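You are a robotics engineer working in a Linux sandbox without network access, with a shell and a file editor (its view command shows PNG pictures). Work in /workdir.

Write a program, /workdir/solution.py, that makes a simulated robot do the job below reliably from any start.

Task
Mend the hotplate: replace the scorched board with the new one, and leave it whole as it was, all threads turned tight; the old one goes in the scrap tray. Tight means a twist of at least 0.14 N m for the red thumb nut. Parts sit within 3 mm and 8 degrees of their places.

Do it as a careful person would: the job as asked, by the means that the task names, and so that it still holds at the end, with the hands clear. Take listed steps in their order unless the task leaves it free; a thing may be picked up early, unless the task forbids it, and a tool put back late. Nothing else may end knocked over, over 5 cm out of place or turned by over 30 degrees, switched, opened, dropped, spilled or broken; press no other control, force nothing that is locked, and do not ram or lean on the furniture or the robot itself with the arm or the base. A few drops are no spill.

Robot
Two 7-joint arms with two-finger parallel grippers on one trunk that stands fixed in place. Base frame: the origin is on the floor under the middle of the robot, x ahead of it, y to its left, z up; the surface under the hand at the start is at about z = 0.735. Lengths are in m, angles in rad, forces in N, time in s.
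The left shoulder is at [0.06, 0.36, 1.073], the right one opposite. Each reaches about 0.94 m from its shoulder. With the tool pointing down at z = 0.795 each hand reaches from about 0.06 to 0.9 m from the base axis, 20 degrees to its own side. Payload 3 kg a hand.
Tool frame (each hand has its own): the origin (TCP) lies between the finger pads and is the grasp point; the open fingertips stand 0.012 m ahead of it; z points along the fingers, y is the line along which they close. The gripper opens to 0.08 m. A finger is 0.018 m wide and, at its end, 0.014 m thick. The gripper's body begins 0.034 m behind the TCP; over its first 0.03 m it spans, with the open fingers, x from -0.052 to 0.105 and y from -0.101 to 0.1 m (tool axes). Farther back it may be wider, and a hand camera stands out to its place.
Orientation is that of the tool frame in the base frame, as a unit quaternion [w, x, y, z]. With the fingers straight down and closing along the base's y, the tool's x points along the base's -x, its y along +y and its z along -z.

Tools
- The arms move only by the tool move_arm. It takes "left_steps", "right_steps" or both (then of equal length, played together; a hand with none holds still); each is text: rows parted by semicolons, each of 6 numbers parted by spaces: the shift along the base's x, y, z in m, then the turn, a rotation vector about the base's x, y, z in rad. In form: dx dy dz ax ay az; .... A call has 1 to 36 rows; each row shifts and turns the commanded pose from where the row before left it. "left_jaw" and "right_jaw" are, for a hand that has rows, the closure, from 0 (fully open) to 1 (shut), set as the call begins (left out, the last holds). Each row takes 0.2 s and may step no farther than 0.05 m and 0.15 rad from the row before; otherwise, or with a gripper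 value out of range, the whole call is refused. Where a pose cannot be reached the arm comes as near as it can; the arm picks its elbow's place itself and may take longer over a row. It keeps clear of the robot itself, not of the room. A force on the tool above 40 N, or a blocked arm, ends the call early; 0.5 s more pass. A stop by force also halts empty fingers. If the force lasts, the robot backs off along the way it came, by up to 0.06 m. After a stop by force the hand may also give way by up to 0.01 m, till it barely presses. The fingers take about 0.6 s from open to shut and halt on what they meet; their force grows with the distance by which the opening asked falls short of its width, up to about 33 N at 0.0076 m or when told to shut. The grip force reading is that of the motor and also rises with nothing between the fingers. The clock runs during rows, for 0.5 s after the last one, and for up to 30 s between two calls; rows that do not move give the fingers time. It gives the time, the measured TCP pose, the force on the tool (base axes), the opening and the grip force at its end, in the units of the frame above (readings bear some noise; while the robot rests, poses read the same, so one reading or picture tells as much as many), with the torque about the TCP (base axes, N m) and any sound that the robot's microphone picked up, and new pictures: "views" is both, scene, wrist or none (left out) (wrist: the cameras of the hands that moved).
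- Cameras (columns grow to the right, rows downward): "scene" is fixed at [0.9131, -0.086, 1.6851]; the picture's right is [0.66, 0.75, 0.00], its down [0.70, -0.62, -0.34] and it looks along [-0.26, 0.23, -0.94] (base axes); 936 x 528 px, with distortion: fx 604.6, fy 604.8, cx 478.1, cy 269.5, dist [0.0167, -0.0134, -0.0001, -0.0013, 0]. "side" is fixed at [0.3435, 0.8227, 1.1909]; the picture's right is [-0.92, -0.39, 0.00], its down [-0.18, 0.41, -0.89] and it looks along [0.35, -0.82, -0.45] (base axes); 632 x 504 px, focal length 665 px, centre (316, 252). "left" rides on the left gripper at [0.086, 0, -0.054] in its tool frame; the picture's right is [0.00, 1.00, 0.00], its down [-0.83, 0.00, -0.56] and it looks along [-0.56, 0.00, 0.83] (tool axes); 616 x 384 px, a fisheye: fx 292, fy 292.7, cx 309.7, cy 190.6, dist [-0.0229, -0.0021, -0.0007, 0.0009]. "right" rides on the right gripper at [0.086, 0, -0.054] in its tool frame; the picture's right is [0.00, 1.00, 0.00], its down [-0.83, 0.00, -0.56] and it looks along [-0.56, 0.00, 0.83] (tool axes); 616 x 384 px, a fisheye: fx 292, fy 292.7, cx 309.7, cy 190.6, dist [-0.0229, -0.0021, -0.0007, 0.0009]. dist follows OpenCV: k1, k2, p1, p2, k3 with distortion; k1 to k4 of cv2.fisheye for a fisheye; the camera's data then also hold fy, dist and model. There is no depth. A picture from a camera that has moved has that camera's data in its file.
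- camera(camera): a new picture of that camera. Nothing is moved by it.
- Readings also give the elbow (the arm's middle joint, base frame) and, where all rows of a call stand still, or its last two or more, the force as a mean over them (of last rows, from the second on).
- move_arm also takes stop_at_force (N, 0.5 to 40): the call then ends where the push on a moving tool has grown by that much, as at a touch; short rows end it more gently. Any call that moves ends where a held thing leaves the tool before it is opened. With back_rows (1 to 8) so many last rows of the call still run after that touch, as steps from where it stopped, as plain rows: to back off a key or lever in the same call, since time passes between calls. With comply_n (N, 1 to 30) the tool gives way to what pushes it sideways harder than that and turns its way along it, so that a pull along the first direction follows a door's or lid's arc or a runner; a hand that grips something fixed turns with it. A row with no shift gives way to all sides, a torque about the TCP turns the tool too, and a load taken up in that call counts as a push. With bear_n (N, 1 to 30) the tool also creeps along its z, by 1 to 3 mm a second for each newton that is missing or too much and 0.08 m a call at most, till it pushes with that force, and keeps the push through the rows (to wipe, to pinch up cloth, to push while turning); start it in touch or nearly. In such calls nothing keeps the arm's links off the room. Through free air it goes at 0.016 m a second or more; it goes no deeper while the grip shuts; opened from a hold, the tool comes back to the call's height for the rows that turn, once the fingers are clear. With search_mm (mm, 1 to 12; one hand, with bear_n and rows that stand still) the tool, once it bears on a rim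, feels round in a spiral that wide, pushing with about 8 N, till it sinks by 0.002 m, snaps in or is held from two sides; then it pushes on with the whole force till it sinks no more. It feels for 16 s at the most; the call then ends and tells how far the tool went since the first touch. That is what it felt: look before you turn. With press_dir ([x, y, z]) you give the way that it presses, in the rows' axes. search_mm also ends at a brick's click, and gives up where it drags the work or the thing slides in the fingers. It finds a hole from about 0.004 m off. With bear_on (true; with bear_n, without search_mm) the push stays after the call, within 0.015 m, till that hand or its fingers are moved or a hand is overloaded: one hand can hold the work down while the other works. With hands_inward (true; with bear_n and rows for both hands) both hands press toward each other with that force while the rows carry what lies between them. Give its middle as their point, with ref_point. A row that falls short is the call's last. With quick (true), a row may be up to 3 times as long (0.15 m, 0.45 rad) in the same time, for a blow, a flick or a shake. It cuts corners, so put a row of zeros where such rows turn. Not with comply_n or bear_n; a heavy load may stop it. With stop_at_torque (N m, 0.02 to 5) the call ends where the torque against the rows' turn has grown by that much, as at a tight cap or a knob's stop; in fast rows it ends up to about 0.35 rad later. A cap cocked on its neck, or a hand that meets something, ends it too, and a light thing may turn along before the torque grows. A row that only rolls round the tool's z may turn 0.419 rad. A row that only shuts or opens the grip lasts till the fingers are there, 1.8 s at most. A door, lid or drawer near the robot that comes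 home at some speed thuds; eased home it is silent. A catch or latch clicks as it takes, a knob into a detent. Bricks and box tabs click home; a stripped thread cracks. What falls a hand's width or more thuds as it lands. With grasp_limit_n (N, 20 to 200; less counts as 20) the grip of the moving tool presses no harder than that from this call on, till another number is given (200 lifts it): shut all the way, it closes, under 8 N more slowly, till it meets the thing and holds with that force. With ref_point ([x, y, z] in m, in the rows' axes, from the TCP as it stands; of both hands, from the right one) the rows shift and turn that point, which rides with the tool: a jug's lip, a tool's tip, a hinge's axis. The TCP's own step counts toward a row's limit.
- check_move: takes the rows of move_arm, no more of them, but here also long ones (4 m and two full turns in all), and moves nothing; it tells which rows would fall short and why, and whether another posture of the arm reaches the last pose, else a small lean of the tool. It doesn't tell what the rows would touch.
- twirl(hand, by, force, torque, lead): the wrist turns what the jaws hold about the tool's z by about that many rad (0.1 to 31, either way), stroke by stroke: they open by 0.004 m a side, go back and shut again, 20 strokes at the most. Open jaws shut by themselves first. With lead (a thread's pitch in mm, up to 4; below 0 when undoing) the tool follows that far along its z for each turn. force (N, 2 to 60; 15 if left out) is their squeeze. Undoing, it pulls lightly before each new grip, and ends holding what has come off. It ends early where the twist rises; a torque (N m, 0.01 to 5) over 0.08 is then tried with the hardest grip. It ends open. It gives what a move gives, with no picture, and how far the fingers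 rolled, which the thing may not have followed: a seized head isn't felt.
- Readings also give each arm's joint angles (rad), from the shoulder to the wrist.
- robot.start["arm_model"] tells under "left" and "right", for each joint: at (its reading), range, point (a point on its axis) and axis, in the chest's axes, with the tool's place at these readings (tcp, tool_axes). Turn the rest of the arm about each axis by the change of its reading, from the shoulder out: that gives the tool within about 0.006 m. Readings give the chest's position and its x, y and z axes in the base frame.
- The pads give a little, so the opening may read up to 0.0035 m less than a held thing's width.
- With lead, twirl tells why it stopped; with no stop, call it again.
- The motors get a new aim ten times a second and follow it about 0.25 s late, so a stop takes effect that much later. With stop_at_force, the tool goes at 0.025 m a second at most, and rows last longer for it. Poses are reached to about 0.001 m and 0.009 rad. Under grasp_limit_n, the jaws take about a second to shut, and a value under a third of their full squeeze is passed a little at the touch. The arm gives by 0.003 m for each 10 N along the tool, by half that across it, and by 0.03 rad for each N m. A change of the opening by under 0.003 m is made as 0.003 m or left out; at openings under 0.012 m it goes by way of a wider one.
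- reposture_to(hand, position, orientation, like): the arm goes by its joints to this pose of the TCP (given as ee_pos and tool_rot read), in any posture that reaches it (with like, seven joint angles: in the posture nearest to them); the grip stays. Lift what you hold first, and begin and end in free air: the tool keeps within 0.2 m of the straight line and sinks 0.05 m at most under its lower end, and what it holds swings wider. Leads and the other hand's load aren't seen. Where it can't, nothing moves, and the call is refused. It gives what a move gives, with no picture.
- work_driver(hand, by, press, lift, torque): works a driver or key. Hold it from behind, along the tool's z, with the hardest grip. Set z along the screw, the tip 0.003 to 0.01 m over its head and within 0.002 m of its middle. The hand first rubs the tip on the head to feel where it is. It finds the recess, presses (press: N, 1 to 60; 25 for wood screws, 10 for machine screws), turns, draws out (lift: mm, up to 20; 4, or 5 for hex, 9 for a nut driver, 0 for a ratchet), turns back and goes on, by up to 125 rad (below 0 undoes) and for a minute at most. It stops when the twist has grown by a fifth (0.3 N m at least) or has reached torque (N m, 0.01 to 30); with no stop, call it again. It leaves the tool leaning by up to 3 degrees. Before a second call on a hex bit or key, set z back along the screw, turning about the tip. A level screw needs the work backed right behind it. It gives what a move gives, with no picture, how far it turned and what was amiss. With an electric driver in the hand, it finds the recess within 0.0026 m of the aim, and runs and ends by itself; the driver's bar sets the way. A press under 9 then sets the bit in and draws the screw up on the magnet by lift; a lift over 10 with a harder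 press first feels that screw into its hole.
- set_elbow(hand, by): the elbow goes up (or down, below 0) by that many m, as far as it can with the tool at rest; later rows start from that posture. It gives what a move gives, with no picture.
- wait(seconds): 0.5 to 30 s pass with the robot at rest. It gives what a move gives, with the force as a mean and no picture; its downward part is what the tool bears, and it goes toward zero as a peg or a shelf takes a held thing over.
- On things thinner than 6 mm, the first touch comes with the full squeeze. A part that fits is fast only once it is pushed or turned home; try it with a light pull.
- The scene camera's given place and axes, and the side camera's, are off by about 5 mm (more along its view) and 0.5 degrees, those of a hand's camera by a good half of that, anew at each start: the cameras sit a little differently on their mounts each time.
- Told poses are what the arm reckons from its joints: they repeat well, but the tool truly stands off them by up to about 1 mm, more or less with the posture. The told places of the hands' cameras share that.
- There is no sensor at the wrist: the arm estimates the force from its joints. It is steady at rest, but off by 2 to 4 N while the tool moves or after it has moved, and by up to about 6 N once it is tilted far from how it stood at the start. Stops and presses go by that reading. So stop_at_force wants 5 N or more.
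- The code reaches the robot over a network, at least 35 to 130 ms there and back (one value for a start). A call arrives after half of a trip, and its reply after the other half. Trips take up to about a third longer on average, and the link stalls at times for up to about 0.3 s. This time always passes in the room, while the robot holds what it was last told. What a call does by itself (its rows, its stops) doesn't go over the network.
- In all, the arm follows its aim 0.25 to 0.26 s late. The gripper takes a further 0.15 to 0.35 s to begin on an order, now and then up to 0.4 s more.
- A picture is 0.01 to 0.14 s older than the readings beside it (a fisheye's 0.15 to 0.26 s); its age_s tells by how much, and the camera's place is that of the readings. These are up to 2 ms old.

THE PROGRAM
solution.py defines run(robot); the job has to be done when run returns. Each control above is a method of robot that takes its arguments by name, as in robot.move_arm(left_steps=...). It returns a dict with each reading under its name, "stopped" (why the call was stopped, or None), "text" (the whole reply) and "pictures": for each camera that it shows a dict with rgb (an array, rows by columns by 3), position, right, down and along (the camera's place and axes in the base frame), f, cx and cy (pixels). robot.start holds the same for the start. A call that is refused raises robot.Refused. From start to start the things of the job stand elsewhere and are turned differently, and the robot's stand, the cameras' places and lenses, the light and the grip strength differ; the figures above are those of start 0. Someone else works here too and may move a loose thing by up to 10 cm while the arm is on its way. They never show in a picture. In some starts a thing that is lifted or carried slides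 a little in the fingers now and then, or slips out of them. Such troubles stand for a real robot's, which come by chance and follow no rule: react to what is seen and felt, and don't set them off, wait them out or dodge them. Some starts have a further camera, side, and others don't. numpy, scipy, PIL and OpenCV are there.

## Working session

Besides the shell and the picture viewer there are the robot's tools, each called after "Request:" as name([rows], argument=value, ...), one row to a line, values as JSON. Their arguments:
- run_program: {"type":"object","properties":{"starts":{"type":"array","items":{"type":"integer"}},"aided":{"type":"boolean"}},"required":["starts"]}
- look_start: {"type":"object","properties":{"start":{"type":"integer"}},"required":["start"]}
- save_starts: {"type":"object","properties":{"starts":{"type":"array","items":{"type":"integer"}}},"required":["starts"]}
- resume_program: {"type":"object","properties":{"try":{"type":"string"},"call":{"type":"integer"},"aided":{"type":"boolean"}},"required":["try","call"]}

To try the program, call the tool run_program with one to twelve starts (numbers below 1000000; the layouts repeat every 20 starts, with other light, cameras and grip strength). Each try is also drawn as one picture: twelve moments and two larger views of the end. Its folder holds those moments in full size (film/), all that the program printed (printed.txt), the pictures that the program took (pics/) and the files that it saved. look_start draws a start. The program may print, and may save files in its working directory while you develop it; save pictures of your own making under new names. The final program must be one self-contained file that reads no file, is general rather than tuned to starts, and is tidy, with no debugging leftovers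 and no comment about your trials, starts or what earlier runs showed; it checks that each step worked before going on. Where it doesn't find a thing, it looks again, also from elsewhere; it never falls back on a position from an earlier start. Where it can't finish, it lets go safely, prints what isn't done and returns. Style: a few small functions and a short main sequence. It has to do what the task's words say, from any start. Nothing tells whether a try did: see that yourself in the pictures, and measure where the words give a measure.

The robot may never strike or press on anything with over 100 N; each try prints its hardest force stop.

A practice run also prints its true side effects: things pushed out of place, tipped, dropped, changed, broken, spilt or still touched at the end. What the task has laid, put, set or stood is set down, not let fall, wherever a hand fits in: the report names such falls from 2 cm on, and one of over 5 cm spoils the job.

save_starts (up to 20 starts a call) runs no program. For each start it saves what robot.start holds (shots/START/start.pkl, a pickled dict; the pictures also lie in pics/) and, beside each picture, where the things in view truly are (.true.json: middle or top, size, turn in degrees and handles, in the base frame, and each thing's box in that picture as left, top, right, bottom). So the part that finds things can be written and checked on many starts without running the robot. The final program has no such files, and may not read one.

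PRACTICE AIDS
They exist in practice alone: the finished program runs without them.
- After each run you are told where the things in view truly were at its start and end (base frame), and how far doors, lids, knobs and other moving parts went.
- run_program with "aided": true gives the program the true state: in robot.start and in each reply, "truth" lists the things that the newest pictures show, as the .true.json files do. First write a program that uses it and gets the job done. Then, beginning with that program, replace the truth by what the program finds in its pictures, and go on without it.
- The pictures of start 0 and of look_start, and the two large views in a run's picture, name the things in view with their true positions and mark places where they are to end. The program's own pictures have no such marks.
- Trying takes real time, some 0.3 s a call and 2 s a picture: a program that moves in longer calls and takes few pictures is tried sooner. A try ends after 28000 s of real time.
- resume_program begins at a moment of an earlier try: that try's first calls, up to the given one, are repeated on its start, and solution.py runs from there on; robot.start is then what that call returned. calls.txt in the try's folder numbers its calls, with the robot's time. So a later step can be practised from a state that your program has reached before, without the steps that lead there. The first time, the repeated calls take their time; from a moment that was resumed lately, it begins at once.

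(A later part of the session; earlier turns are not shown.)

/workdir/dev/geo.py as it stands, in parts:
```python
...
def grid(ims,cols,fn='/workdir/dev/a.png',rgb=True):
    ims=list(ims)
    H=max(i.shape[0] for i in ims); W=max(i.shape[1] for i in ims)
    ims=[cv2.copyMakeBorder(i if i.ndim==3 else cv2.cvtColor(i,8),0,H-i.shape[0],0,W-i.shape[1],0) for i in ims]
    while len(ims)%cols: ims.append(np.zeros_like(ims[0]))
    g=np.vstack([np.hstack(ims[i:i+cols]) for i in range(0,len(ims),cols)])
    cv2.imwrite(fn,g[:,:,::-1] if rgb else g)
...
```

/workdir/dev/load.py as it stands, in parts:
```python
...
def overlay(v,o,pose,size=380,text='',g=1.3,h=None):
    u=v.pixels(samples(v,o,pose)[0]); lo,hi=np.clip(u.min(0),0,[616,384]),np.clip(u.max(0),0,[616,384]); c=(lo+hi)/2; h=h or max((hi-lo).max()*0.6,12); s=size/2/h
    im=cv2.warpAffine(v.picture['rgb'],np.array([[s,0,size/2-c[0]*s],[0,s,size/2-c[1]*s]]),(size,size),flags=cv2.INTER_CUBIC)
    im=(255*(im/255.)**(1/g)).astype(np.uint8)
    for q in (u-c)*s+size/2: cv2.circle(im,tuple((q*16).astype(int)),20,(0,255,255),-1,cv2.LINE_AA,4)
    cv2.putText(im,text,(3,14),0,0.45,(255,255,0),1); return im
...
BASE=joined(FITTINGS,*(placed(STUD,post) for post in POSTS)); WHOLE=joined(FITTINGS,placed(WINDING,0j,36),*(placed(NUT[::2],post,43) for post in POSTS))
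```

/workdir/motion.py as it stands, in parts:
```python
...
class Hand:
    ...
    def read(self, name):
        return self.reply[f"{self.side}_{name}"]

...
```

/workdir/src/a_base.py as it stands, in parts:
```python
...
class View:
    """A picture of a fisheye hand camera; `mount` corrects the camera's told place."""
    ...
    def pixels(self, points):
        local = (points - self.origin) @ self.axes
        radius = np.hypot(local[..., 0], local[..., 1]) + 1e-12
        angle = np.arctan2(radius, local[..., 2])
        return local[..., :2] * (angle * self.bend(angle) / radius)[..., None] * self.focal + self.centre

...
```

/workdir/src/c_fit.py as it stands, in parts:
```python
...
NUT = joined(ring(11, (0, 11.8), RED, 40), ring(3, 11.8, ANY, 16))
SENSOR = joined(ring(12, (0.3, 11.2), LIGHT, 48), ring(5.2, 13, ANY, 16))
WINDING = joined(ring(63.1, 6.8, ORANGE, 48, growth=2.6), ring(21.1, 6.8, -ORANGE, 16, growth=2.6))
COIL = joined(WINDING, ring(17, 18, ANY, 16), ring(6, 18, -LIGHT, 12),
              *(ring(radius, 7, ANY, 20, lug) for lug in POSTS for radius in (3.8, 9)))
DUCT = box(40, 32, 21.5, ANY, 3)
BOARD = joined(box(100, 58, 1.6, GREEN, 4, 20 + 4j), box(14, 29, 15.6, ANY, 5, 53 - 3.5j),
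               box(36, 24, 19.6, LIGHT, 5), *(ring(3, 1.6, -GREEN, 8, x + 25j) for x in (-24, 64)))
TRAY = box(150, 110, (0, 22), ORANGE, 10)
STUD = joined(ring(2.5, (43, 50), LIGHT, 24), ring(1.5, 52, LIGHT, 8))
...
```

```bash
cd /workdir; ls runs/014_start7 | grep -v '^v' | head -40; cat runs/014_start7/log.txt | cut -c1-170
```

```text
calls.txt
film
film.png
log.txt
pics
printed.txt
solution.py
state129.pkl
state166.pkl
state189.pkl
state212.pkl
state279.pkl
state344.pkl
state37.pkl
state59.pkl
state94.pkl
== survey t0 call 0 real 0
    v4 winding r0.35 s0.80 (652.4 158.8 771.0 0.0) d(-27.6 8.8 0.0 0.0) 
    v4 hotplate r0.006 s0.71 (654.6 158.3 735.0 -87.4) d(2.2 -0.6 0.0 -87.4) err(0.2 -0.7 0.0 -0.4)
    mount [ 0.22 -0.22  5.73 -5.22  2.48  0.01] 407 0.228
    v37 hotplate r0.008 s0.67 (655.9 159.6 735.0 -87.2) d(1.3 1.3 0.0 0.2) err(1.5 0.6 0.0 -0.2)
    v37 scrap tray r0.22 s0.32 (746.3 431.7 735.0 -65.2) d(91.7 -57.1 0.0 -65.2) 
    v37 scrap tray r0.22 s0.67 (679.0 -207.4 735.0 60.6) d(24.4 -197.9 0.0 60.6) 
    v37 board r0.22 s0.68 (693.5 345.5 735.0 131.6) d(38.9 -143.4 0.0 131.6) err(1.2 1.6 0.0 -0.4)
    v37 board r0.22 s0.31 (784.1 165.8 735.0 95.8) d(129.5 175.2 0.0 95.8) err(180.2 49.1 -8.0 2.8)
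== make_room t45 call 37 real 73
   spot heating coil (601.1 473.3 735.0 -109.7)
   spot air duct (572.6 329.3 735.0 -87.2)
   spot heat sensor (619.1 -90.7 735.0 -267.2)
   spot thumb nut 1 (743.6 413.3 735.0 -267.2)
   spot thumb nut 2 (685.1 -72.7 735.0 -267.2)
   spot thumb nut 3 (565.1 -77.2 735.0 -267.2)
== park heat sensor t45 call 37 real 75
    v40 hotplate r0.008 s0.66 (655.8 159.4 735.0 -87.2) d(-0.1 -0.2 0.0 0.0) err(1.3 0.5 0.0 -0.2)
    v43 heat sensor r0.008 s0.66 (655.7 159.5 789.0 -87.2) d(-0.1 0.1 0.0 0.0) err(0.7 0.5 0.0 0.0)
     #45 move_arm t59 p[655.7 158.7 803.1] F[-0.2, 1.5, -0.2] op0.0365   
     #47 move_arm t63 p[656.2 159.1 808.4] F[0.7, 0.3, -1.6] op0.0227  pop 
    v51 heat sensor r0.005 s0.42 (619.3 -89.3 821.1 81.4) d(0.1 0.9 0.0 0.0) err(1.3 1.7 0.1 0.0)
   held (0.9 0.1 -13.7 0.0)
     #53 move_arm t75 p[619.4 -91.3 748.7] F[0.8, 0.9, -0.3] op0.0227   stopped in row 18 (left hand): F by as much as was asked; the commanded pose now lies on the row's
     #54 move_arm t77 p[619.7 -91.7 748.7] F[0.9, 0.9, -0.3] op0.0227   stopped in row 3 (left hand): F by as much as was asked; the commanded pose now lies on the row's 
   lower -> 0.0
    v59 heat sensor r0.008 s0.78 (620.0 -91.9 735.0 81.9) d(1.3 -0.5 0.0 0.0) err(1.0 1.1 0.0 0.0)
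== park thumb nut 1 t83 call 59 real 137
    v63 hotplate r0.008 s0.67 (656.5 159.6 735.0 -87.3) d(0.7 0.2 0.0 -0.1) err(2.0 0.6 0.0 -0.3)
    v66 red thumb nut r0.008 s0.62 (660.1 77.0 778.0 -87.3) d(-0.2 -0.7 0.0 0.0) err(1.1 0.0 0.0 0.0)
     #68 move_arm t95 p[660.1  76.1 791.9] F[0.3, -0.3, -0.4] op0.0327   
     #69 twirl t159 p[659.1  77.  793.8] F[0.1, 0.1, -0.5] op0.034 -15.882  
    v73 red thumb nut r0.008 s0.62 (659.7 77.7 780.0 -87.3) d(-0.4 0.7 0.0 0.0) err(1.7 0.7 0.0 0.0)
     #75 move_arm t168 p[659.9  77.6 795.1] F[0.7, -0.2, -0.3] op0.0335   
     #76 twirl t233 p[660.2  76.9 798.5] F[0.4, 1.3, -1.4] op0.0327 -15.882  
    v80 red thumb nut r0.008 s0.66 (660.8 77.7 782.0 -87.3) d(1.1 0.0 0.0 0.0) err(1.8 0.7 0.0 0.0)
     #82 move_arm t242 p[660.6  78.  795.9] F[-0.4, 0.2, -1.4] op0.0335   
     #83 twirl t265 p[660.5  77.7 802.6] F[0.0, 0.3, -1.7] op0.0211 -6.458  it has come off its thread and is still held
    v87 red thumb nut r0.005 s0.34 (744.0 412.3 819.2 -108.7) d(0.0 -1.4 0.0 0.0) err(1.0 0.3 -0.8 0.0)
   held (1.3 0.4 -15.5 0.0)
     #89 move_arm t277 p[743.8 414.8 749.5] F[-1.5, -0.3, 4.0] op0.0208   
   lower -> -1.0
    v94 red thumb nut r0.008 s0.56 (743.9 414.6 735.0 -108.7) d(0.2 1.2 0.0 0.0) err(0.9 0.6 0.0 0.0)
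== park thumb nut 2 t282 call 94 real 573
    v98 hotplate r0.008 s0.68 (657.4 160.0 735.0 -87.0) d(0.9 0.4 0.0 0.3) err(1.0 1.1 0.0 0.0)
    v101 red thumb nut r0.008 s0.65 (726.2 203.7 778.0 -87.0) d(0.1 -1.0 0.0 0.0) err(1.2 -0.3 0.0 0.0)
     #103 move_arm t294 p[726.7 203.2 792.4] F[0.1, 1.2, -1.2] op0.0332   
     #104 twirl t359 p[726.1 204.7 794.7] F[0.6, 0.4, -1.1] op0.034 -16.057  
    v108 red thumb nut r0.008 s0.66 (726.7 204.7 780.0 -87.0) d(0.5 1.0 0.0 0.0) err(0.7 0.7 0.0 0.0)
     #110 move_arm t368 p[726.6 204.6 794.6] F[0.3, 1.0, -1.2] op0.0329   
     #111 twirl t434 p[726.1 204.9 797.3] F[0.1, -0.1, -0.4] op0.0327 -16.057  
    v115 red thumb nut r0.008 s0.66 (726.9 205.4 782.1 -87.0) d(0.1 0.7 0.0 0.0) err(0.9 1.4 0.1 0.0)
     #117 move_arm t442 p[727.  205.3 796.4] F[-0.2, -0.6, -0.9] op0.0327   
     #118 twirl t465 p[726.  205.1 802.9] F[-0.8, 1.1, -0.8] op0.0211 -6.632  it has come off its thread and is still held
    v122 red thumb nut r0.005 s0.36 (685.3 -69.8 819.6 97.2) d(0.5 2.6 0.0 0.0) err(1.3 3.2 -0.4 0.0)
   held (2.5 -0.8 -15.5 0.0)
     #124 move_arm t476 p[685.3 -75.9 750.1] F[-0.3, 1.2, 4.4] op0.0208   
   lower -> -0.4
    v129 red thumb nut r0.008 s0.55 (685.7 -75.7 735.0 97.2) d(0.0 -2.1 0.0 0.0) err(0.7 0.3 0.0 0.0)
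== park thumb nut 3 t482 call 129 real 935
    v133 hotplate r0.008 s0.75 (658.2 160.8 735.0 -87.1) d(0.9 0.8 0.0 -0.1) err(1.8 0.9 0.0 -0.1)
    v136 red thumb nut r0.008 s0.66 (585.4 198.0 778.0 -87.1) d(0.2 -0.1 0.0 0.0) err(1.4 0.0 0.0 0.0)
     #138 move_arm t495 p[586.2 197.7 792. ] F[0.7, 0.0, -1.7] op0.0327   
     #139 twirl t561 p[584.7 199.2 795.3] F[-0.4, -0.8, -1.8] op0.0343 -16.232  
    v143 red thumb nut r0.008 s0.67 (585.2 199.3 780.1 -87.1) d(-0.2 1.2 0.0 0.0) err(1.2 0.3 0.1 0.0)
     #145 move_arm t570 p[585.6 199.5 794.8] F[0.8, 0.1, -1.1] op0.0332   
     #146 twirl t635 p[584.5 200.5 797.9] F[0.4, -0.5, -0.9] op0.034 -16.232  
    v150 red thumb nut r0.008 s0.66 (585.4 200.9 782.1 -87.1) d(0.2 1.6 0.0 0.0) err(1.4 0.9 0.1 0.0)
     #152 move_arm t644 p[585.8 200.5 796. ] F[-0.7, -0.6, -0.9] op0.0329   
     #153 twirl t667 p[584.7 201.1 801.6] F[-0.2, -0.9, -0.9] op0.0213 -6.807  it has come off its thread and is still held
    v158 red thumb nut r0.005 s0.35 (565.2 -76.1 820.0 68.9) d(0.6 1.1 0.0 0.0) err(1.2 1.9 -1.0 0.0)
   held (1.3 -0.1 -15.5 0.0)
     #160 move_arm t679 p[564.4 -79.  749. ] F[0.3, -0.7, 0.0] op0.0211   stopped in row 18 (left hand): F by as much as was asked; the commanded pose now lies on the row
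     #161 move_arm t680 p[564.3 -78.7 749. ] F[-0.5, -1.1, 5.4] op0.0211   
   lower -> -1.5
    v166 red thumb nut r0.008 s0.54 (565.0 -78.1 735.0 68.2) d(0.2 -0.6 0.0 0.0) err(2.0 0.9 0.0 0.0)
== park heating coil t686 call 166 real 1252
    v170 hotplate r0.008 s0.80 (658.3 162.6 735.0 -87.7) d(0.1 1.8 0.0 -0.7) err(1.4 0.6 0.0 0.3)
    v173 heating coil r0.008 s0.55 (658.7 162.4 771.0 -87.3) d(0.4 -0.2 0.0 0.5) err(1.1 0.9 0.0 0.7)
     #175 move_arm t696 p[659.  162.3 791.1] F[0.0, -1.0, -1.1] op0.0478   
    v181 heating coil r0.005 s0.47 (602.4 474.2 814.8 -109.5) d(0.9 0.8 0.0 0.0) err(0.5 1.4 0.8 0.5)
   held (-1.1 0.6 -20.0 0.0)
     #183 move_arm t710 p[600.6 472.9 755. ] F[0.2, -0.2, -3.5] op0.0338   stopped in row 18 (left hand): F by as much as was asked; the commanded pose now lies on the ro
     #184 move_arm t711 p[600.6 472.8 755. ] F[0.6, -0.6, -3.6] op0.0338   stopped in row 3 (left hand): F by as much as was asked; the commanded pose now lies on the row
   lower -> 0.0
    v189 heating coil r0.008 s0.66 (601.6 473.1 735.0 -110.1) d(-0.1 -0.5 0.0 -0.3) err(0.7 0.3 0.0 -0.1)
== park air duct t716 call 189 real 1293
    v192 hotplate r0.008 s0.76 (659.0 162.3 735.0 -87.8) d(0.7 -0.3 0.0 -0.1) err(1.1 0.3 0.0 0.2)
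    v196 air duct r0.008 s0.76 (608.1 121.1 744.6 -87.9) d(-0.5 0.8 0.0 -0.1) err(1.1 1.1 -0.4 0.1)
     #198 move_arm t728 p[608.2 120.9 766.1] F[0.8, -1.6, -1.6] op0.0367   
    v204 air duct r0.005 s0.47 (573.5 330.8 813.1 -86.6) d(0.9 2.0 0.0 0.8) err(1.5 2.8 0.1 1.4)
   held (-1.9 1.0 -21.2 0.8)
     #206 move_arm t741 p[572.  327.3 756. ] F[1.1, 0.0, -1.8] op0.0313   stopped in row 18 (left hand): F by as much as was asked; the commanded pose now lies on the row
     #207 move_arm t742 p[572.  327.2 755.9] F[0.9, 0.0, -1.0] op0.0313   stopped in row 3 (left hand): F by as much as was asked; the commanded pose now lies on the row'
   lower -> -0.3
    v212 air duct r0.008 s0.66 (572.8 327.6 735.0 -88.1) d(-0.1 -1.6 0.0 -1.0) err(0.8 1.6 0.0 -0.1)
== scrap t748 call 212 real 1332
   spot scorched board (565.1 -135.7 735.0 -87.8)
== park scorched board t748 call 212 real 1332
    v216 hotplate r0.008 s0.72 (658.9 162.3 735.0 -87.8) d(-0.1 0.0 0.0 0.1) err(1.0 0.3 0.0 0.2)
    v219 board r0.008 s0.60 (608.2 120.9 743.0 -88.0) d(-0.4 0.6 0.0 -0.2) err(0.9 1.1 0.0 0.0)
     #221 move_arm t761 p[608.3 121.2 765.9] F[0.7, -0.6, -1.2] op0.034   
    v227 board r0.005 s0.39 (566.4 -135.7 812.9 -88.4) d(1.0 0.3 0.0 -0.3) err(2.1 1.5 -0.1 -0.4)
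   held (-0.3 1.0 -22.4 -0.3)
     #229 move_arm t776 p[ 563.5 -136.9  757.4] F[1.0, -1.6, -1.0] op0.0232   stopped in row 18 (left hand): F by as much as was asked; the commanded pose now lies on the
     #230 move_arm t777 p[ 563.7 -136.7  757.3] F[0.3, 0.3, -0.9] op0.0232   stopped in row 3 (left hand): F by as much as was asked; the commanded pose now lies on the r
   lower -> -0.1
    v235 board r0.008 s0.64 (564.7 -137.1 735.0 -87.4) d(0.1 -0.6 0.0 0.4) err(1.7 1.1 0.0 -0.4)
    mount [-2.6   1.51 -3.44  0.74 -2.36  1.93] 219 0.58
    v260 board r0.008 s0.66 (563.1 -137.4 735.0 -87.7) d(-1.6 -0.3 0.0 -0.4) err(0.1 0.9 0.0 -0.7)
     #262 move_arm t819 p[ 563.  -137.6  757.5] F[0.0, 0.5, 1.1] op0.0343   
    v267 scrap tray r0.008 s0.59 (675.3 -207.3 735.0 60.4) d(-3.7 0.1 0.0 -0.2) err(1.3 0.7 0.0 0.4)
    v270 board r0.005 s0.32 (668.9 -226.6 812.4 60.1) d(-0.1 -0.0 0.0 -0.2) err(-0.6 -0.3 3.4 0.1) tilt2
   held (-0.1 0.1 -22.7 -0.2)
     #272 move_arm t834 p[ 669.5 -226.4  762.6] F[0.8, 2.0, 1.2] op0.0232   stopped in row 18 (right hand): F by as much as was asked; the commanded pose now lies on the 
     #273 move_arm t835 p[ 669.9 -226.5  762.3] F[0.8, 1.7, 1.8] op0.0232   stopped in row 3 (right hand): F by as much as was asked; the commanded pose now lies on the r
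   lower -> 0.6
    v278 board r0.008 s0.66 (669.1 -226.0 739.0 60.5) d(-0.3 0.9 0.0 0.1) err(-0.7 0.4 0.0 -0.5)
== put_in new board t843 call 279 real 1448
    v282 board r0.008 s0.65 (692.9 344.6 735.0 131.7) d(-0.6 -0.9 0.0 0.0) err(0.6 0.8 0.0 -0.3)
     #284 move_arm t853 p[692.5 344.8 757.2] F[0.5, -0.5, -1.7] op0.0335   
    v289 hotplate r0.008 s0.53 (659.0 162.2 735.0 -87.7) d(0.0 -0.1 0.0 0.1) err(1.0 0.3 0.0 0.3)
    v292 board r0.005 s0.38 (608.5 122.4 812.6 -87.9) d(0.4 1.6 0.0 -0.2) err(1.2 1.5 -0.4 0.1)
   held (-1.5 0.5 -22.1 -0.2)
     #294 move_arm t867 p[607.6 118.7 771.6] F[-0.6, 0.2, -1.0] op0.0232   stopped in row 15 (left hand): F by as much as was asked; the commanded pose now lies on the ro
     #295 move_arm t868 p[607.5 119.  771.5] F[0.2, -0.3, -2.6] op0.0232   stopped in row 3 (left hand): F by as much as was asked; the commanded pose now lies on the row
   lower -> 6.4
    v299 hotplate r0.008 s0.50 (659.6 162.6 735.0 -87.4) d(0.6 0.3 0.0 0.2) err(1.7 0.6 0.0 0.6)
    v302 board r0.005 s0.37 (609.8 120.4 812.6 -87.4) d(0.2 0.1 0.0 0.1) err(0.9 1.6 0.6 -0.4) tilt1
   held (-1.6 0.7 -22.1 -0.1)
     #304 move_arm t879 p[609.2 118.6 772.5] F[0.3, 0.2, -1.4] op0.0232   stopped in row 14 (left hand): F by as much as was asked; the commanded pose now lies on the row
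     #305 move_arm t880 p[609.  118.7 772.4] F[1.4, 0.3, -0.7] op0.0232   stopped in row 4 (left hand): F by as much as was asked; the commanded pose now lies on the row'
   lower -> 7.3
    v309 hotplate r0.008 s0.45 (659.8 162.5 735.0 -87.6) d(0.2 -0.0 0.0 -0.2) err(1.8 0.6 0.0 0.4)
    v312 board r0.005 s0.37 (608.8 120.3 812.5 -87.7) d(-0.3 -0.0 0.0 0.2) err(0.5 1.5 0.5 0.3) tilt1
   held (-1.6 0.4 -22.1 0.1)
     #314 move_arm t891 p[610.8 118.1 772.9] F[0.1, -0.8, -1.0] op0.0232   stopped in row 15 (left hand): F by as much as was asked; the commanded pose now lies on the ro
     #315 move_arm t893 p[610.5 119.  773.1] F[0.1, 0.2, -1.5] op0.0232   stopped in row 4 (left hand): F by as much as was asked; the commanded pose now lies on the row'
   lower -> 8.0
    v319 hotplate r0.008 s0.47 (659.3 162.4 735.0 -87.7) d(-0.5 -0.1 0.0 -0.1) err(1.3 0.4 0.0 0.3)
    v322 board r0.005 s0.37 (608.6 120.9 812.8 -87.8) d(0.3 0.2 0.0 0.2) err(1.3 2.0 -0.2 0.2) tilt1
   held (-1.8 0.7 -22.1 0.3)
     #324 move_arm t904 p[608.  117.7 772.8] F[-1.0, 0.0, -0.9] op0.0232   stopped in row 15 (left hand): F by as much as was asked; the commanded pose now lies on the ro
     #325 move_arm t906 p[608.1 117.2 772.9] F[-0.2, -0.2, -0.8] op0.0232   stopped in row 4 (left hand): F by as much as was asked; the commanded pose now lies on the ro
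   lower -> 7.8
    v329 hotplate r0.008 s0.45 (659.0 162.0 735.0 -87.7) d(-0.2 -0.4 0.0 -0.0) err(1.1 0.0 0.0 0.3)
    v332 board r0.005 s0.38 (607.6 120.6 812.7 -88.5) d(0.0 0.2 0.0 -0.4) err(1.3 1.8 0.7 -0.5)
   held (-2.0 0.8 -22.1 -0.2)
     #334 move_arm t919 p[608.2 119.5 764.8] F[0.3, -1.3, -1.6] op0.0232   stopped in row 18 (left hand): F by as much as was asked; the commanded pose now lies on the ro
     #335 move_arm t920 p[607.8 119.1 764.9] F[0.0, 0.0, -1.6] op0.0232   stopped in row 3 (left hand): F by as much as was asked; the commanded pose now lies on the row'
   lower -> -0.2
    v341 hotplate r0.008 s0.75 (659.3 162.7 735.0 -87.8) d(0.2 0.6 0.0 -0.0) err(1.3 0.7 0.0 0.2)
    v344 board r0.008 s0.59 (607.9 121.3 743.0 -87.5) d(-0.9 0.7 0.0 0.3) err(1.0 0.6 0.0 -0.5)
== put_in air duct t930 call 344 real 1575
    v348 air duct r0.008 s0.70 (572.8 327.2 735.0 -88.4) d(0.0 -0.4 0.0 -0.3) err(0.8 1.2 0.0 -0.4)
     #350 move_arm t938 p[572.8 327.  755.7] F[0.8, -0.4, -0.7] op0.037   
    v355 hotplate r0.008 s0.62 (659.4 162.4 735.0 -87.9) d(0.1 -0.3 0.0 -0.1) err(1.4 0.4 0.0 0.1)
    v358 air duct r0.005 s0.54 (610.0 122.6 814.1 -86.6) d(1.3 1.9 0.0 1.0) err(2.0 3.6 0.1 1.4)
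   held (-1.9 1.4 -20.7 1.0)
     #360 move_arm t952 p[608.1 118.  765.8] F[0.2, -0.2, -1.4] op0.0313   stopped in row 18 (left hand): F by as much as was asked; the commanded pose now lies on the ro
     #361 move_arm t953 p[607.6 118.3 765.8] F[0.0, 0.2, -1.3] op0.0313   stopped in row 3 (left hand): F by as much as was asked; the commanded pose now lies on the row'
   lower -> 0.5
    v367 hotplate r0.008 s0.73 (659.3 162.5 735.0 -87.8) d(-0.1 0.1 0.0 0.1) err(1.4 0.5 0.0 0.2)
    v371 air duct r0.008 s0.77 (608.5 118.4 744.6 -89.0) d(-0.4 -2.1 0.0 -1.2) err(1.5 1.4 -0.4 -0.0)
  !! TROUBLE in put_in: the air duct does not sit in its place
end 967.8 real 1627.640034198761
```

```bash
cd /workdir; cat > dev/rv.py <<'E'
exec(open('/workdir/dev/load.py').read())
import re
def V(run,n):
    d=pickle.load(open(f'/workdir/runs/{run}/v{n}.pkl','rb')); return View(d['pic'],d['mount']),d
KIND={'red thumb nut':NUT,'heat sensor':SENSOR,'heating coil':COIL,'air duct':DUCT,'board':BOARD,'scrap tray':TRAY,'stud':STUD,'hotplate':BASE,'winding':WINDING}
def fits(run):
    out=[]
    for l in open(f'/workdir/runs/{run}/log.txt'):
        m=re.match(r'\s+v(\d+) (.+?) r([\d.]+) s([-\d.]+) \(([^)]*)\) d\(([^)]*)\)',l)
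        if m:
            f=lambda s:np.array([float(x) for x in s.split()])*[1e-3,1e-3,1e-3,np.pi/180]
            out.append(dict(n=int(m[1]),kind=m[2],reach=float(m[3]),score=float(m[4]),pose=f(m[5]),d=f(m[6])))
    return out
def show(run,ns,size=380,cols=4,**k):
    ims=[]
    for f in fits(run):
        if f['n'] in ns:
            v,d=V(run,f['n']); ims.append(overlay(v,KIND[f['kind']],f['pose'],size,f"{f['n']} {f['kind']} {f['score']}",**k))
    grid(ims,cols)
E
sed -n 1,42p dev/geo.py | grep -n "def grid" -A8; python3 -c "
exec(open('dev/rv.py').read())
show('014_start7',[51,87,122,158,181,204,358,292,227,196],size=400)
"
```

```text
29:def grid(ims,cols,fn='/workdir/dev/a.png',rgb=True):
30-    ims=list(ims)
31-    H=max(i.shape[0] for i in ims); W=max(i.shape[1] for i in ims)
32-    ims=[cv2.copyMakeBorder(i if i.ndim==3 else cv2.cvtColor(i,8),0,H-i.shape[0],0,W-i.shape[1],0) for i in ims]
33-    while len(ims)%cols: ims.append(np.zeros_like(ims[0]))
34-    g=np.vstack([np.hstack(ims[i:i+cols]) for i in range(0,len(ims),cols)])
35-    cv2.imwrite(fn,g[:,:,::-1] if rgb else g)
36-import glob
37-def LP(run,t): return pickle.load(open(glob.glob(f'/workdir/runs/{run}*')[0]+f'/{t}.pkl','rb'))
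```

View /workdir/dev/a.png

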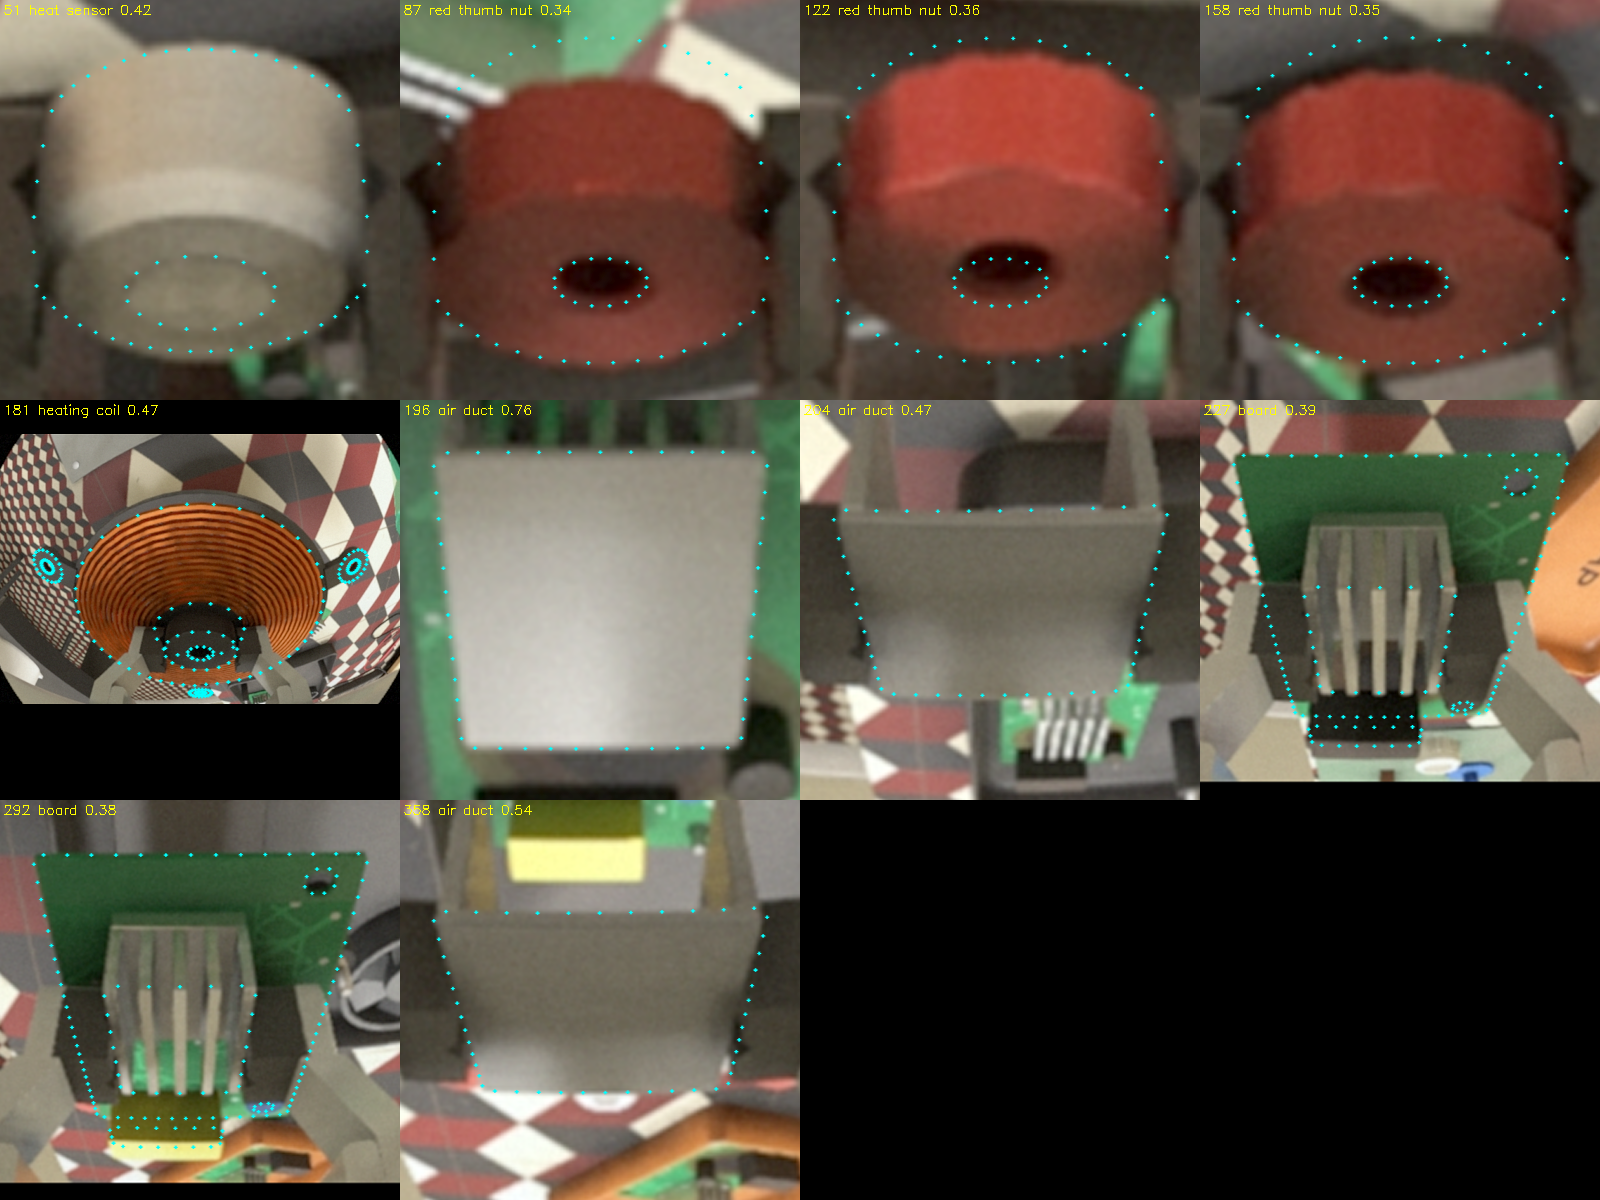

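```bash
cd /workdir; python3 -c "
exec(open('dev/rv.py').read())
for n in (196,358,122,292,181,51):
    v,d=V('014_start7',n)
    print(n,d['pose'],d['opening'],v.origin)
    for t in d['truth']:
        if t['name']==d['load'] or (d['load'] and 'nut' in d['load'] and 'nut' in t['name']) or (n==196): print('   ',{k:x for k,x in t.items() if k not in('box',)})
"
```

```text
196 [ 0.6082      0.1198      0.8147     -1.53121285] 0.0797 [0.60535072 0.20291103 0.86431922]
    {'name': 'hotplate', 'centre': [0.659, 0.132, 0.766], 'size': [0.26, 0.18, 0.062], 'yaw': -88.0, 'tilt': 0, 'foot_top_z': [0.735, 0.797]}
    {'name': 'new board', 'centre': [0.676, 0.356, 0.745], 'size': [0.1, 0.058, 0.02], 'yaw': 132.0, 'tilt': 0, 'foot_top_z': [0.735, 0.755]}
    {'name': 'air duct', 'centre': [0.607, 0.12, 0.756], 'size': [0.04, 0.032, 0.022], 'yaw': -88.0, 'tilt': 0, 'foot_top_z': [0.745, 0.766]}
    {'name': 'heating coil', 'centre': [0.597, 0.462, 0.744], 'size': [0.159, 0.159, 0.018], 'yaw': -110.0, 'tilt': 0, 'foot_top_z': [0.735, 0.753]}
    {'name': 'heat sensor', 'centre': [0.619, -0.093, 0.741], 'size': [0.024, 0.024, 0.013], 'yaw': 82.0, 'tilt': 0, 'foot_top_z': [0.735, 0.748]}
    {'name': 'red thumb nut', 'centre': [0.743, 0.414, 0.741], 'size': [0.022, 0.022, 0.012], 'yaw': 95.0, 'tilt': 0, 'foot_top_z': [0.735, 0.747]}
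    {'name': 'red thumb nut', 'centre': [0.685, -0.076, 0.741], 'size': [0.022, 0.022, 0.012], 'yaw': -47.0, 'tilt': 0, 'foot_top_z': [0.735, 0.747]}
    {'name': 'red thumb nut', 'centre': [0.563, -0.079, 0.741], 'size': [0.022, 0.022, 0.012], 'yaw': -54.0, 'tilt': 0, 'foot_top_z': [0.735, 0.747]}
    {'name': 'scorched board', 'centre': [0.612, 0.1, 0.753], 'size': [0.1, 0.058, 0.02], 'yaw': -88.0, 'tilt': 0, 'foot_top_z': [0.743, 0.763]}
    {'name': 'scrap', 'top': [0.674, -0.208, 0.739], 'size': [0.144, 0.104], 'yaw': -120.0}
    {'name': 'soldering gun plug', 'centre': [0.818, -0.075, 0.773], 'size': [0.024, 0.016, 0.022], 'yaw': -99.0, 'tilt': 0, 'foot_top_z': [0.762, 0.784]}
    {'name': 'contact block', 'centre': [0.582, -0.495, 0.753], 'size': [0.028, 0.012, 0.03], 'yaw': -90.0, 'tilt': 0, 'foot_top_z': [0.738, 0.768]}
    {'name': 'power strip switch', 'centre': [0.849, -0.08, 0.765], 'moves': 'turns', 'axis': [0.99, -0.16, 0.0], 'pivot': [0.85, -0.08, 0.763], 'now': 12.0, 'shut_open': [-12.0, 12.0]}
    {'name': 'timer knob', 'centre': [0.615, -0.426, 0.747], 'size': [0.032, 0.032, 0.019], 'yaw': -90.0, 'tilt': 0, 'foot_top_z': [0.738, 0.757]}
    {'name': 'soldering gun cord', 'centre': [0.879, -0.071, 0.758], 'corners': [[1.069, -0.072, 0.833], [1.069, -0.072, 0.833], [0.788, -0.033, 0.738], [0.789, -0.156, 0.744]], 'top_z': 0.834}
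    {'name': 'switch cam', 'centre': [0.59, -0.558, 0.742], 'size': [0.025, 0.025, 0.008], 'yaw': -90.0, 'tilt': 0, 'foot_top_z': [0.738, 0.746]}
358 [ 0.6087      0.1207      0.8348     -1.52837812] 0.0313 [0.60631996 0.20454646 0.88355722]
    {'name': 'air duct', 'centre': [0.608, 0.119, 0.825], 'size': [0.04, 0.032, 0.022], 'yaw': -88.0, 'tilt': 0, 'foot_top_z': [0.814, 0.836]}
122 [ 0.6848     -0.0724      0.8351      1.69678134] 0.0208 [ 0.6956073  -0.15441584  0.8843397 ]
    {'name': 'red thumb nut', 'centre': [0.743, 0.414, 0.741], 'size': [0.022, 0.022, 0.012], 'yaw': 95.0, 'tilt': 0, 'foot_top_z': [0.735, 0.747]}
    {'name': 'red thumb nut', 'centre': [0.684, -0.073, 0.826], 'size': [0.022, 0.022, 0.012], 'yaw': -47.0, 'tilt': 0, 'foot_top_z': [0.82, 0.832]}
    {'name': 'red thumb nut', 'centre': [0.584, 0.198, 0.784], 'size': [0.022, 0.022, 0.012], 'yaw': -87.0, 'tilt': 0, 'foot_top_z': [0.778, 0.79]}
292 [ 0.6081      0.1208      0.8347     -1.53120577] 0.0232 [0.6051467  0.20399927 0.88422615]
    {'name': 'new board', 'centre': [0.612, 0.101, 0.823], 'size': [0.1, 0.058, 0.02], 'yaw': -88.0, 'tilt': 0, 'foot_top_z': [0.813, 0.833]}
181 [ 0.6015      0.4734      0.8348     -1.91177756] 0.0338 [0.62999204 0.55200483 0.88441695]
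    {'name': 'heating coil', 'centre': [0.598, 0.462, 0.824], 'size': [0.159, 0.159, 0.018], 'yaw': -110.0, 'tilt': 0, 'foot_top_z': [0.814, 0.834]}
51 [ 0.6192     -0.0902      0.8348      1.42072521] 0.0227 [ 0.60675306 -0.17184233  0.88365587]
    {'name': 'heat sensor', 'centre': [0.618, -0.091, 0.828], 'size': [0.024, 0.024, 0.013], 'yaw': 81.0, 'tilt': 0, 'foot_top_z': [0.821, 0.835]}
```

```bash
cd /workdir; python3 -c "
exec(open('dev/rv.py').read())
for k,m in MOUNT.items(): print(k,np.round(np.array(m)*1e3,2))
print([ (i,np.round(LP('012_start7',f'cal{i}')['pic']['position'],3)) for i in range(10)])
import glob,re
ns=sorted(int(re.findall(r'v(\d+)',f)[-1]) for f in glob.glob('runs/014_start7/v*.pkl')); print(ns)
for n in ns[:12]:
    v,d=V('014_start7',n); print(n,d['pose'],d['pic']['f'],d['pic']['fy'],d['pic']['cx'],d['pic']['cy'],d['pic']['dist'])
"
```

```text
011_start2 [  2.82   1.02  -0.19   8.03 -12.33   7.76]
011_start3 [ 2.59  0.22  2.51 -5.14  3.96  3.42]
011_start4 [ 0.12  0.64 -3.15 -5.35 10.96 -5.13]
011_start5 [ 0.75 -0.44 -2.39  3.26 -2.11  2.85]
011_start6 [ 1.99  1.34 -2.85  4.94 -0.06 -5.14]
011_start13 [ 0.42  1.7   1.93  4.17 -4.59  3.63]
011_start15 [-0.77 -1.43  1.26  3.5  -0.05  0.55]
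010_start16 [ 1.32  2.01  0.38 -2.11  0.82 -3.09]
1 [ 1.4   2.2   3.55 -0.5   2.6  -2.5 ]
012_start0 [ 2.16 -2.68 -2.95 -3.58 -0.3   2.25]
012_start14 [-0.98 -3.1   5.9  -3.51  2.79 -4.44]
012_start15 [-1.08 -2.09  0.89 -0.03 -0.12  1.31]
012_start16 [ 1.33  2.11 -0.93 -2.47 -0.99  1.15]
012_start7 [ 0.4  -0.05  5.32 -4.34  1.    2.51]
012_start4 [ 0.51  0.56 -3.23 -5.84  8.9  -5.7 ]
[(0, array([0.65 , 0.346, 0.914])), (1, array([0.57 , 0.428, 0.914])), (2, array([0.651, 0.515, 0.914])), (3, array([0.742, 0.441, 0.914])), (4, array([0.742, 0.441, 0.854])), (5, array([0.651, 0.515, 0.853])), (6, array([0.57 , 0.43 , 0.854])), (7, array([0.65 , 0.343, 0.854])), (8, array([0.62 , 0.39 , 0.913])), (9, array([0.62 , 0.469, 0.914]))]
[4, 7, 10, 13, 16, 19, 22, 25, 28, 31, 34, 37, 40, 43, 51, 59, 63, 66, 73, 80, 87, 94, 98, 101, 108, 115, 122, 129, 133, 136, 143, 150, 158, 166, 170, 173, 181, 189, 192, 196, 204, 212, 216, 219, 227, 235, 239, 242, 245, 248, 251, 254, 257, 260, 267, 270, 278, 282, 289, 292, 299, 302, 309, 312, 319, 322, 329, 332, 341, 344, 348, 355, 358, 367, 371]
4 [0.5298 0.15   1.0504 0.    ] 292.0 292.7 309.7 190.6 [-0.0229 -0.0021 -0.0007  0.0009]
7 [0.6951 0.3877 0.8608 0.    ] 292.0 292.7 309.7 190.6 [-0.0229 -0.0021 -0.0007  0.0009]
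10 [0.6549    0.4285    0.8595    1.4972791] 292.0 292.7 309.7 190.6 [-0.0229 -0.0021 -0.0007  0.0009]
13 [0.6553     0.4285     0.8346     0.30529574] 292.0 292.7 309.7 190.6 [-0.0229 -0.0021 -0.0007  0.0009]
16 [ 0.6944      0.4681      0.8599     -0.60111746] 292.0 292.7 309.7 190.6 [-0.0229 -0.0021 -0.0007  0.0009]
19 [ 0.6551      0.4283      0.8602     -1.49297955] 292.0 292.7 309.7 190.6 [-0.0229 -0.0021 -0.0007  0.0009]
22 [ 0.6549    0.4283    0.8349   -3.001545] 292.0 292.7 309.7 190.6 [-0.0229 -0.0021 -0.0007  0.0009]
25 [ 0.6548      0.4284      0.9305     -1.50146713] 292.0 292.7 309.7 190.6 [-0.0229 -0.0021 -0.0007  0.0009]
28 [ 0.5348      0.4879      0.9801     -0.00399996] 292.0 292.7 309.7 190.6 [-0.0229 -0.0021 -0.0007  0.0009]
31 [0.5346 0.239  0.9798 0.    ] 292.0 292.7 309.7 190.6 [-0.0229 -0.0021 -0.0007  0.0009]
34 [ 0.5346 -0.01    0.9801  0.    ] 292.0 292.7 309.7 190.6 [-0.0229 -0.0021 -0.0007  0.0009]
37 [ 0.6549      0.1587      0.8707     -1.52554238] 292.0 292.7 309.7 190.6 [-0.0229 -0.0021 -0.0007  0.0009]
```

```bash
cd /workdir; python3 -c "
exec(open('dev/rv.py').read())
ims=[]
def one(v,pose,op,txt):
    pts=np.array([[x,s*op/2,z] for s in (-1,1) for x,z in [(0,0),(-.009,0),(.009,0),(-.009,-.012),(.009,-.012),(0,-.012),(-.009,.012),(.009,.012)]])
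    pic=v.picture; told=np.array([pic[k] for k in ('right','down','along')]).T
    # tool axes from camera axes
    y=told[:,0]; z=-0.56/np.hypot(.56,.83)*told[:,1]+0.83/np.hypot(.56,.83)*told[:,2]; x=np.cross(y,z)
    tcp=pic['position']-0.086*x+0.054*z
    P=tcp+pts[:,:1]*x+pts[:,1:2]*y-pts[:,2:]*z
    u=v.pixels(P); c=u.mean(0); h=(u.max(0)-u.min(0))[0]/2+25; s=780/2/h
    im=cv2.warpAffine(pic['rgb'],np.array([[s,0,390-c[0]*s],[0,s,200-c[1]*s]]),(780,400),flags=cv2.INTER_CUBIC)
    im=(255*(im/255.)**(1/2.0)).astype(np.uint8)
    for q in (u-c)*s+[390,200]: cv2.circle(im,tuple((q*16).astype(int)),30,(0,255,255),-1,cv2.LINE_AA,4)
    cv2.putText(im,txt,(3,14),0,0.45,(255,255,0),1); ims.append(im)
for n in (51,358,292,122):
    v,d=V('014_start7',n); one(v,d['pose'],d['opening']+.001,str(n))
import os
print(os.listdir('runs/011_start4'))
for r,t in (('011_start4','s3'),('011_start15','s3'),('010_start16','s3'),('011_start2','s3')):
    v,d=VW(r,t); print(d.keys()); one(v,None,0.0237,r+t)
grid(ims,2)
"
```

```text
['b00.pkl', 's5.pkl', 'b11.pkl', 'log.txt', 'film', 'b13.pkl', 'b14.pkl', 'scene.pkl', 's6.pkl', 'cal2.pkl', 'calls.txt', 'solution.py', 'b02.pkl', 'b12.pkl', 'cal3.pkl', 'b15.pkl', 's3.pkl', 's1.pkl', 'b05.pkl', 'cal0.pkl', 'b01.pkl', 's0.pkl', 'b06.pkl', 's4.pkl', 's2.pkl', 'printed.txt', 'cal4.pkl', 'b16.pkl', 'b04.pkl', 'pics', 'b10.pkl', 'b03.pkl', 'cal1.pkl', 'film.png']
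dict_keys(['pic', 'p', 'R', 'aim', 'truth', 'opening'])
dict_keys(['pic', 'p', 'R', 'aim', 'truth', 'opening'])
dict_keys(['pic', 'p', 'R', 'aim', 'truth', 'opening'])
dict_keys(['pic', 'p', 'R', 'aim', 'truth', 'opening'])
```

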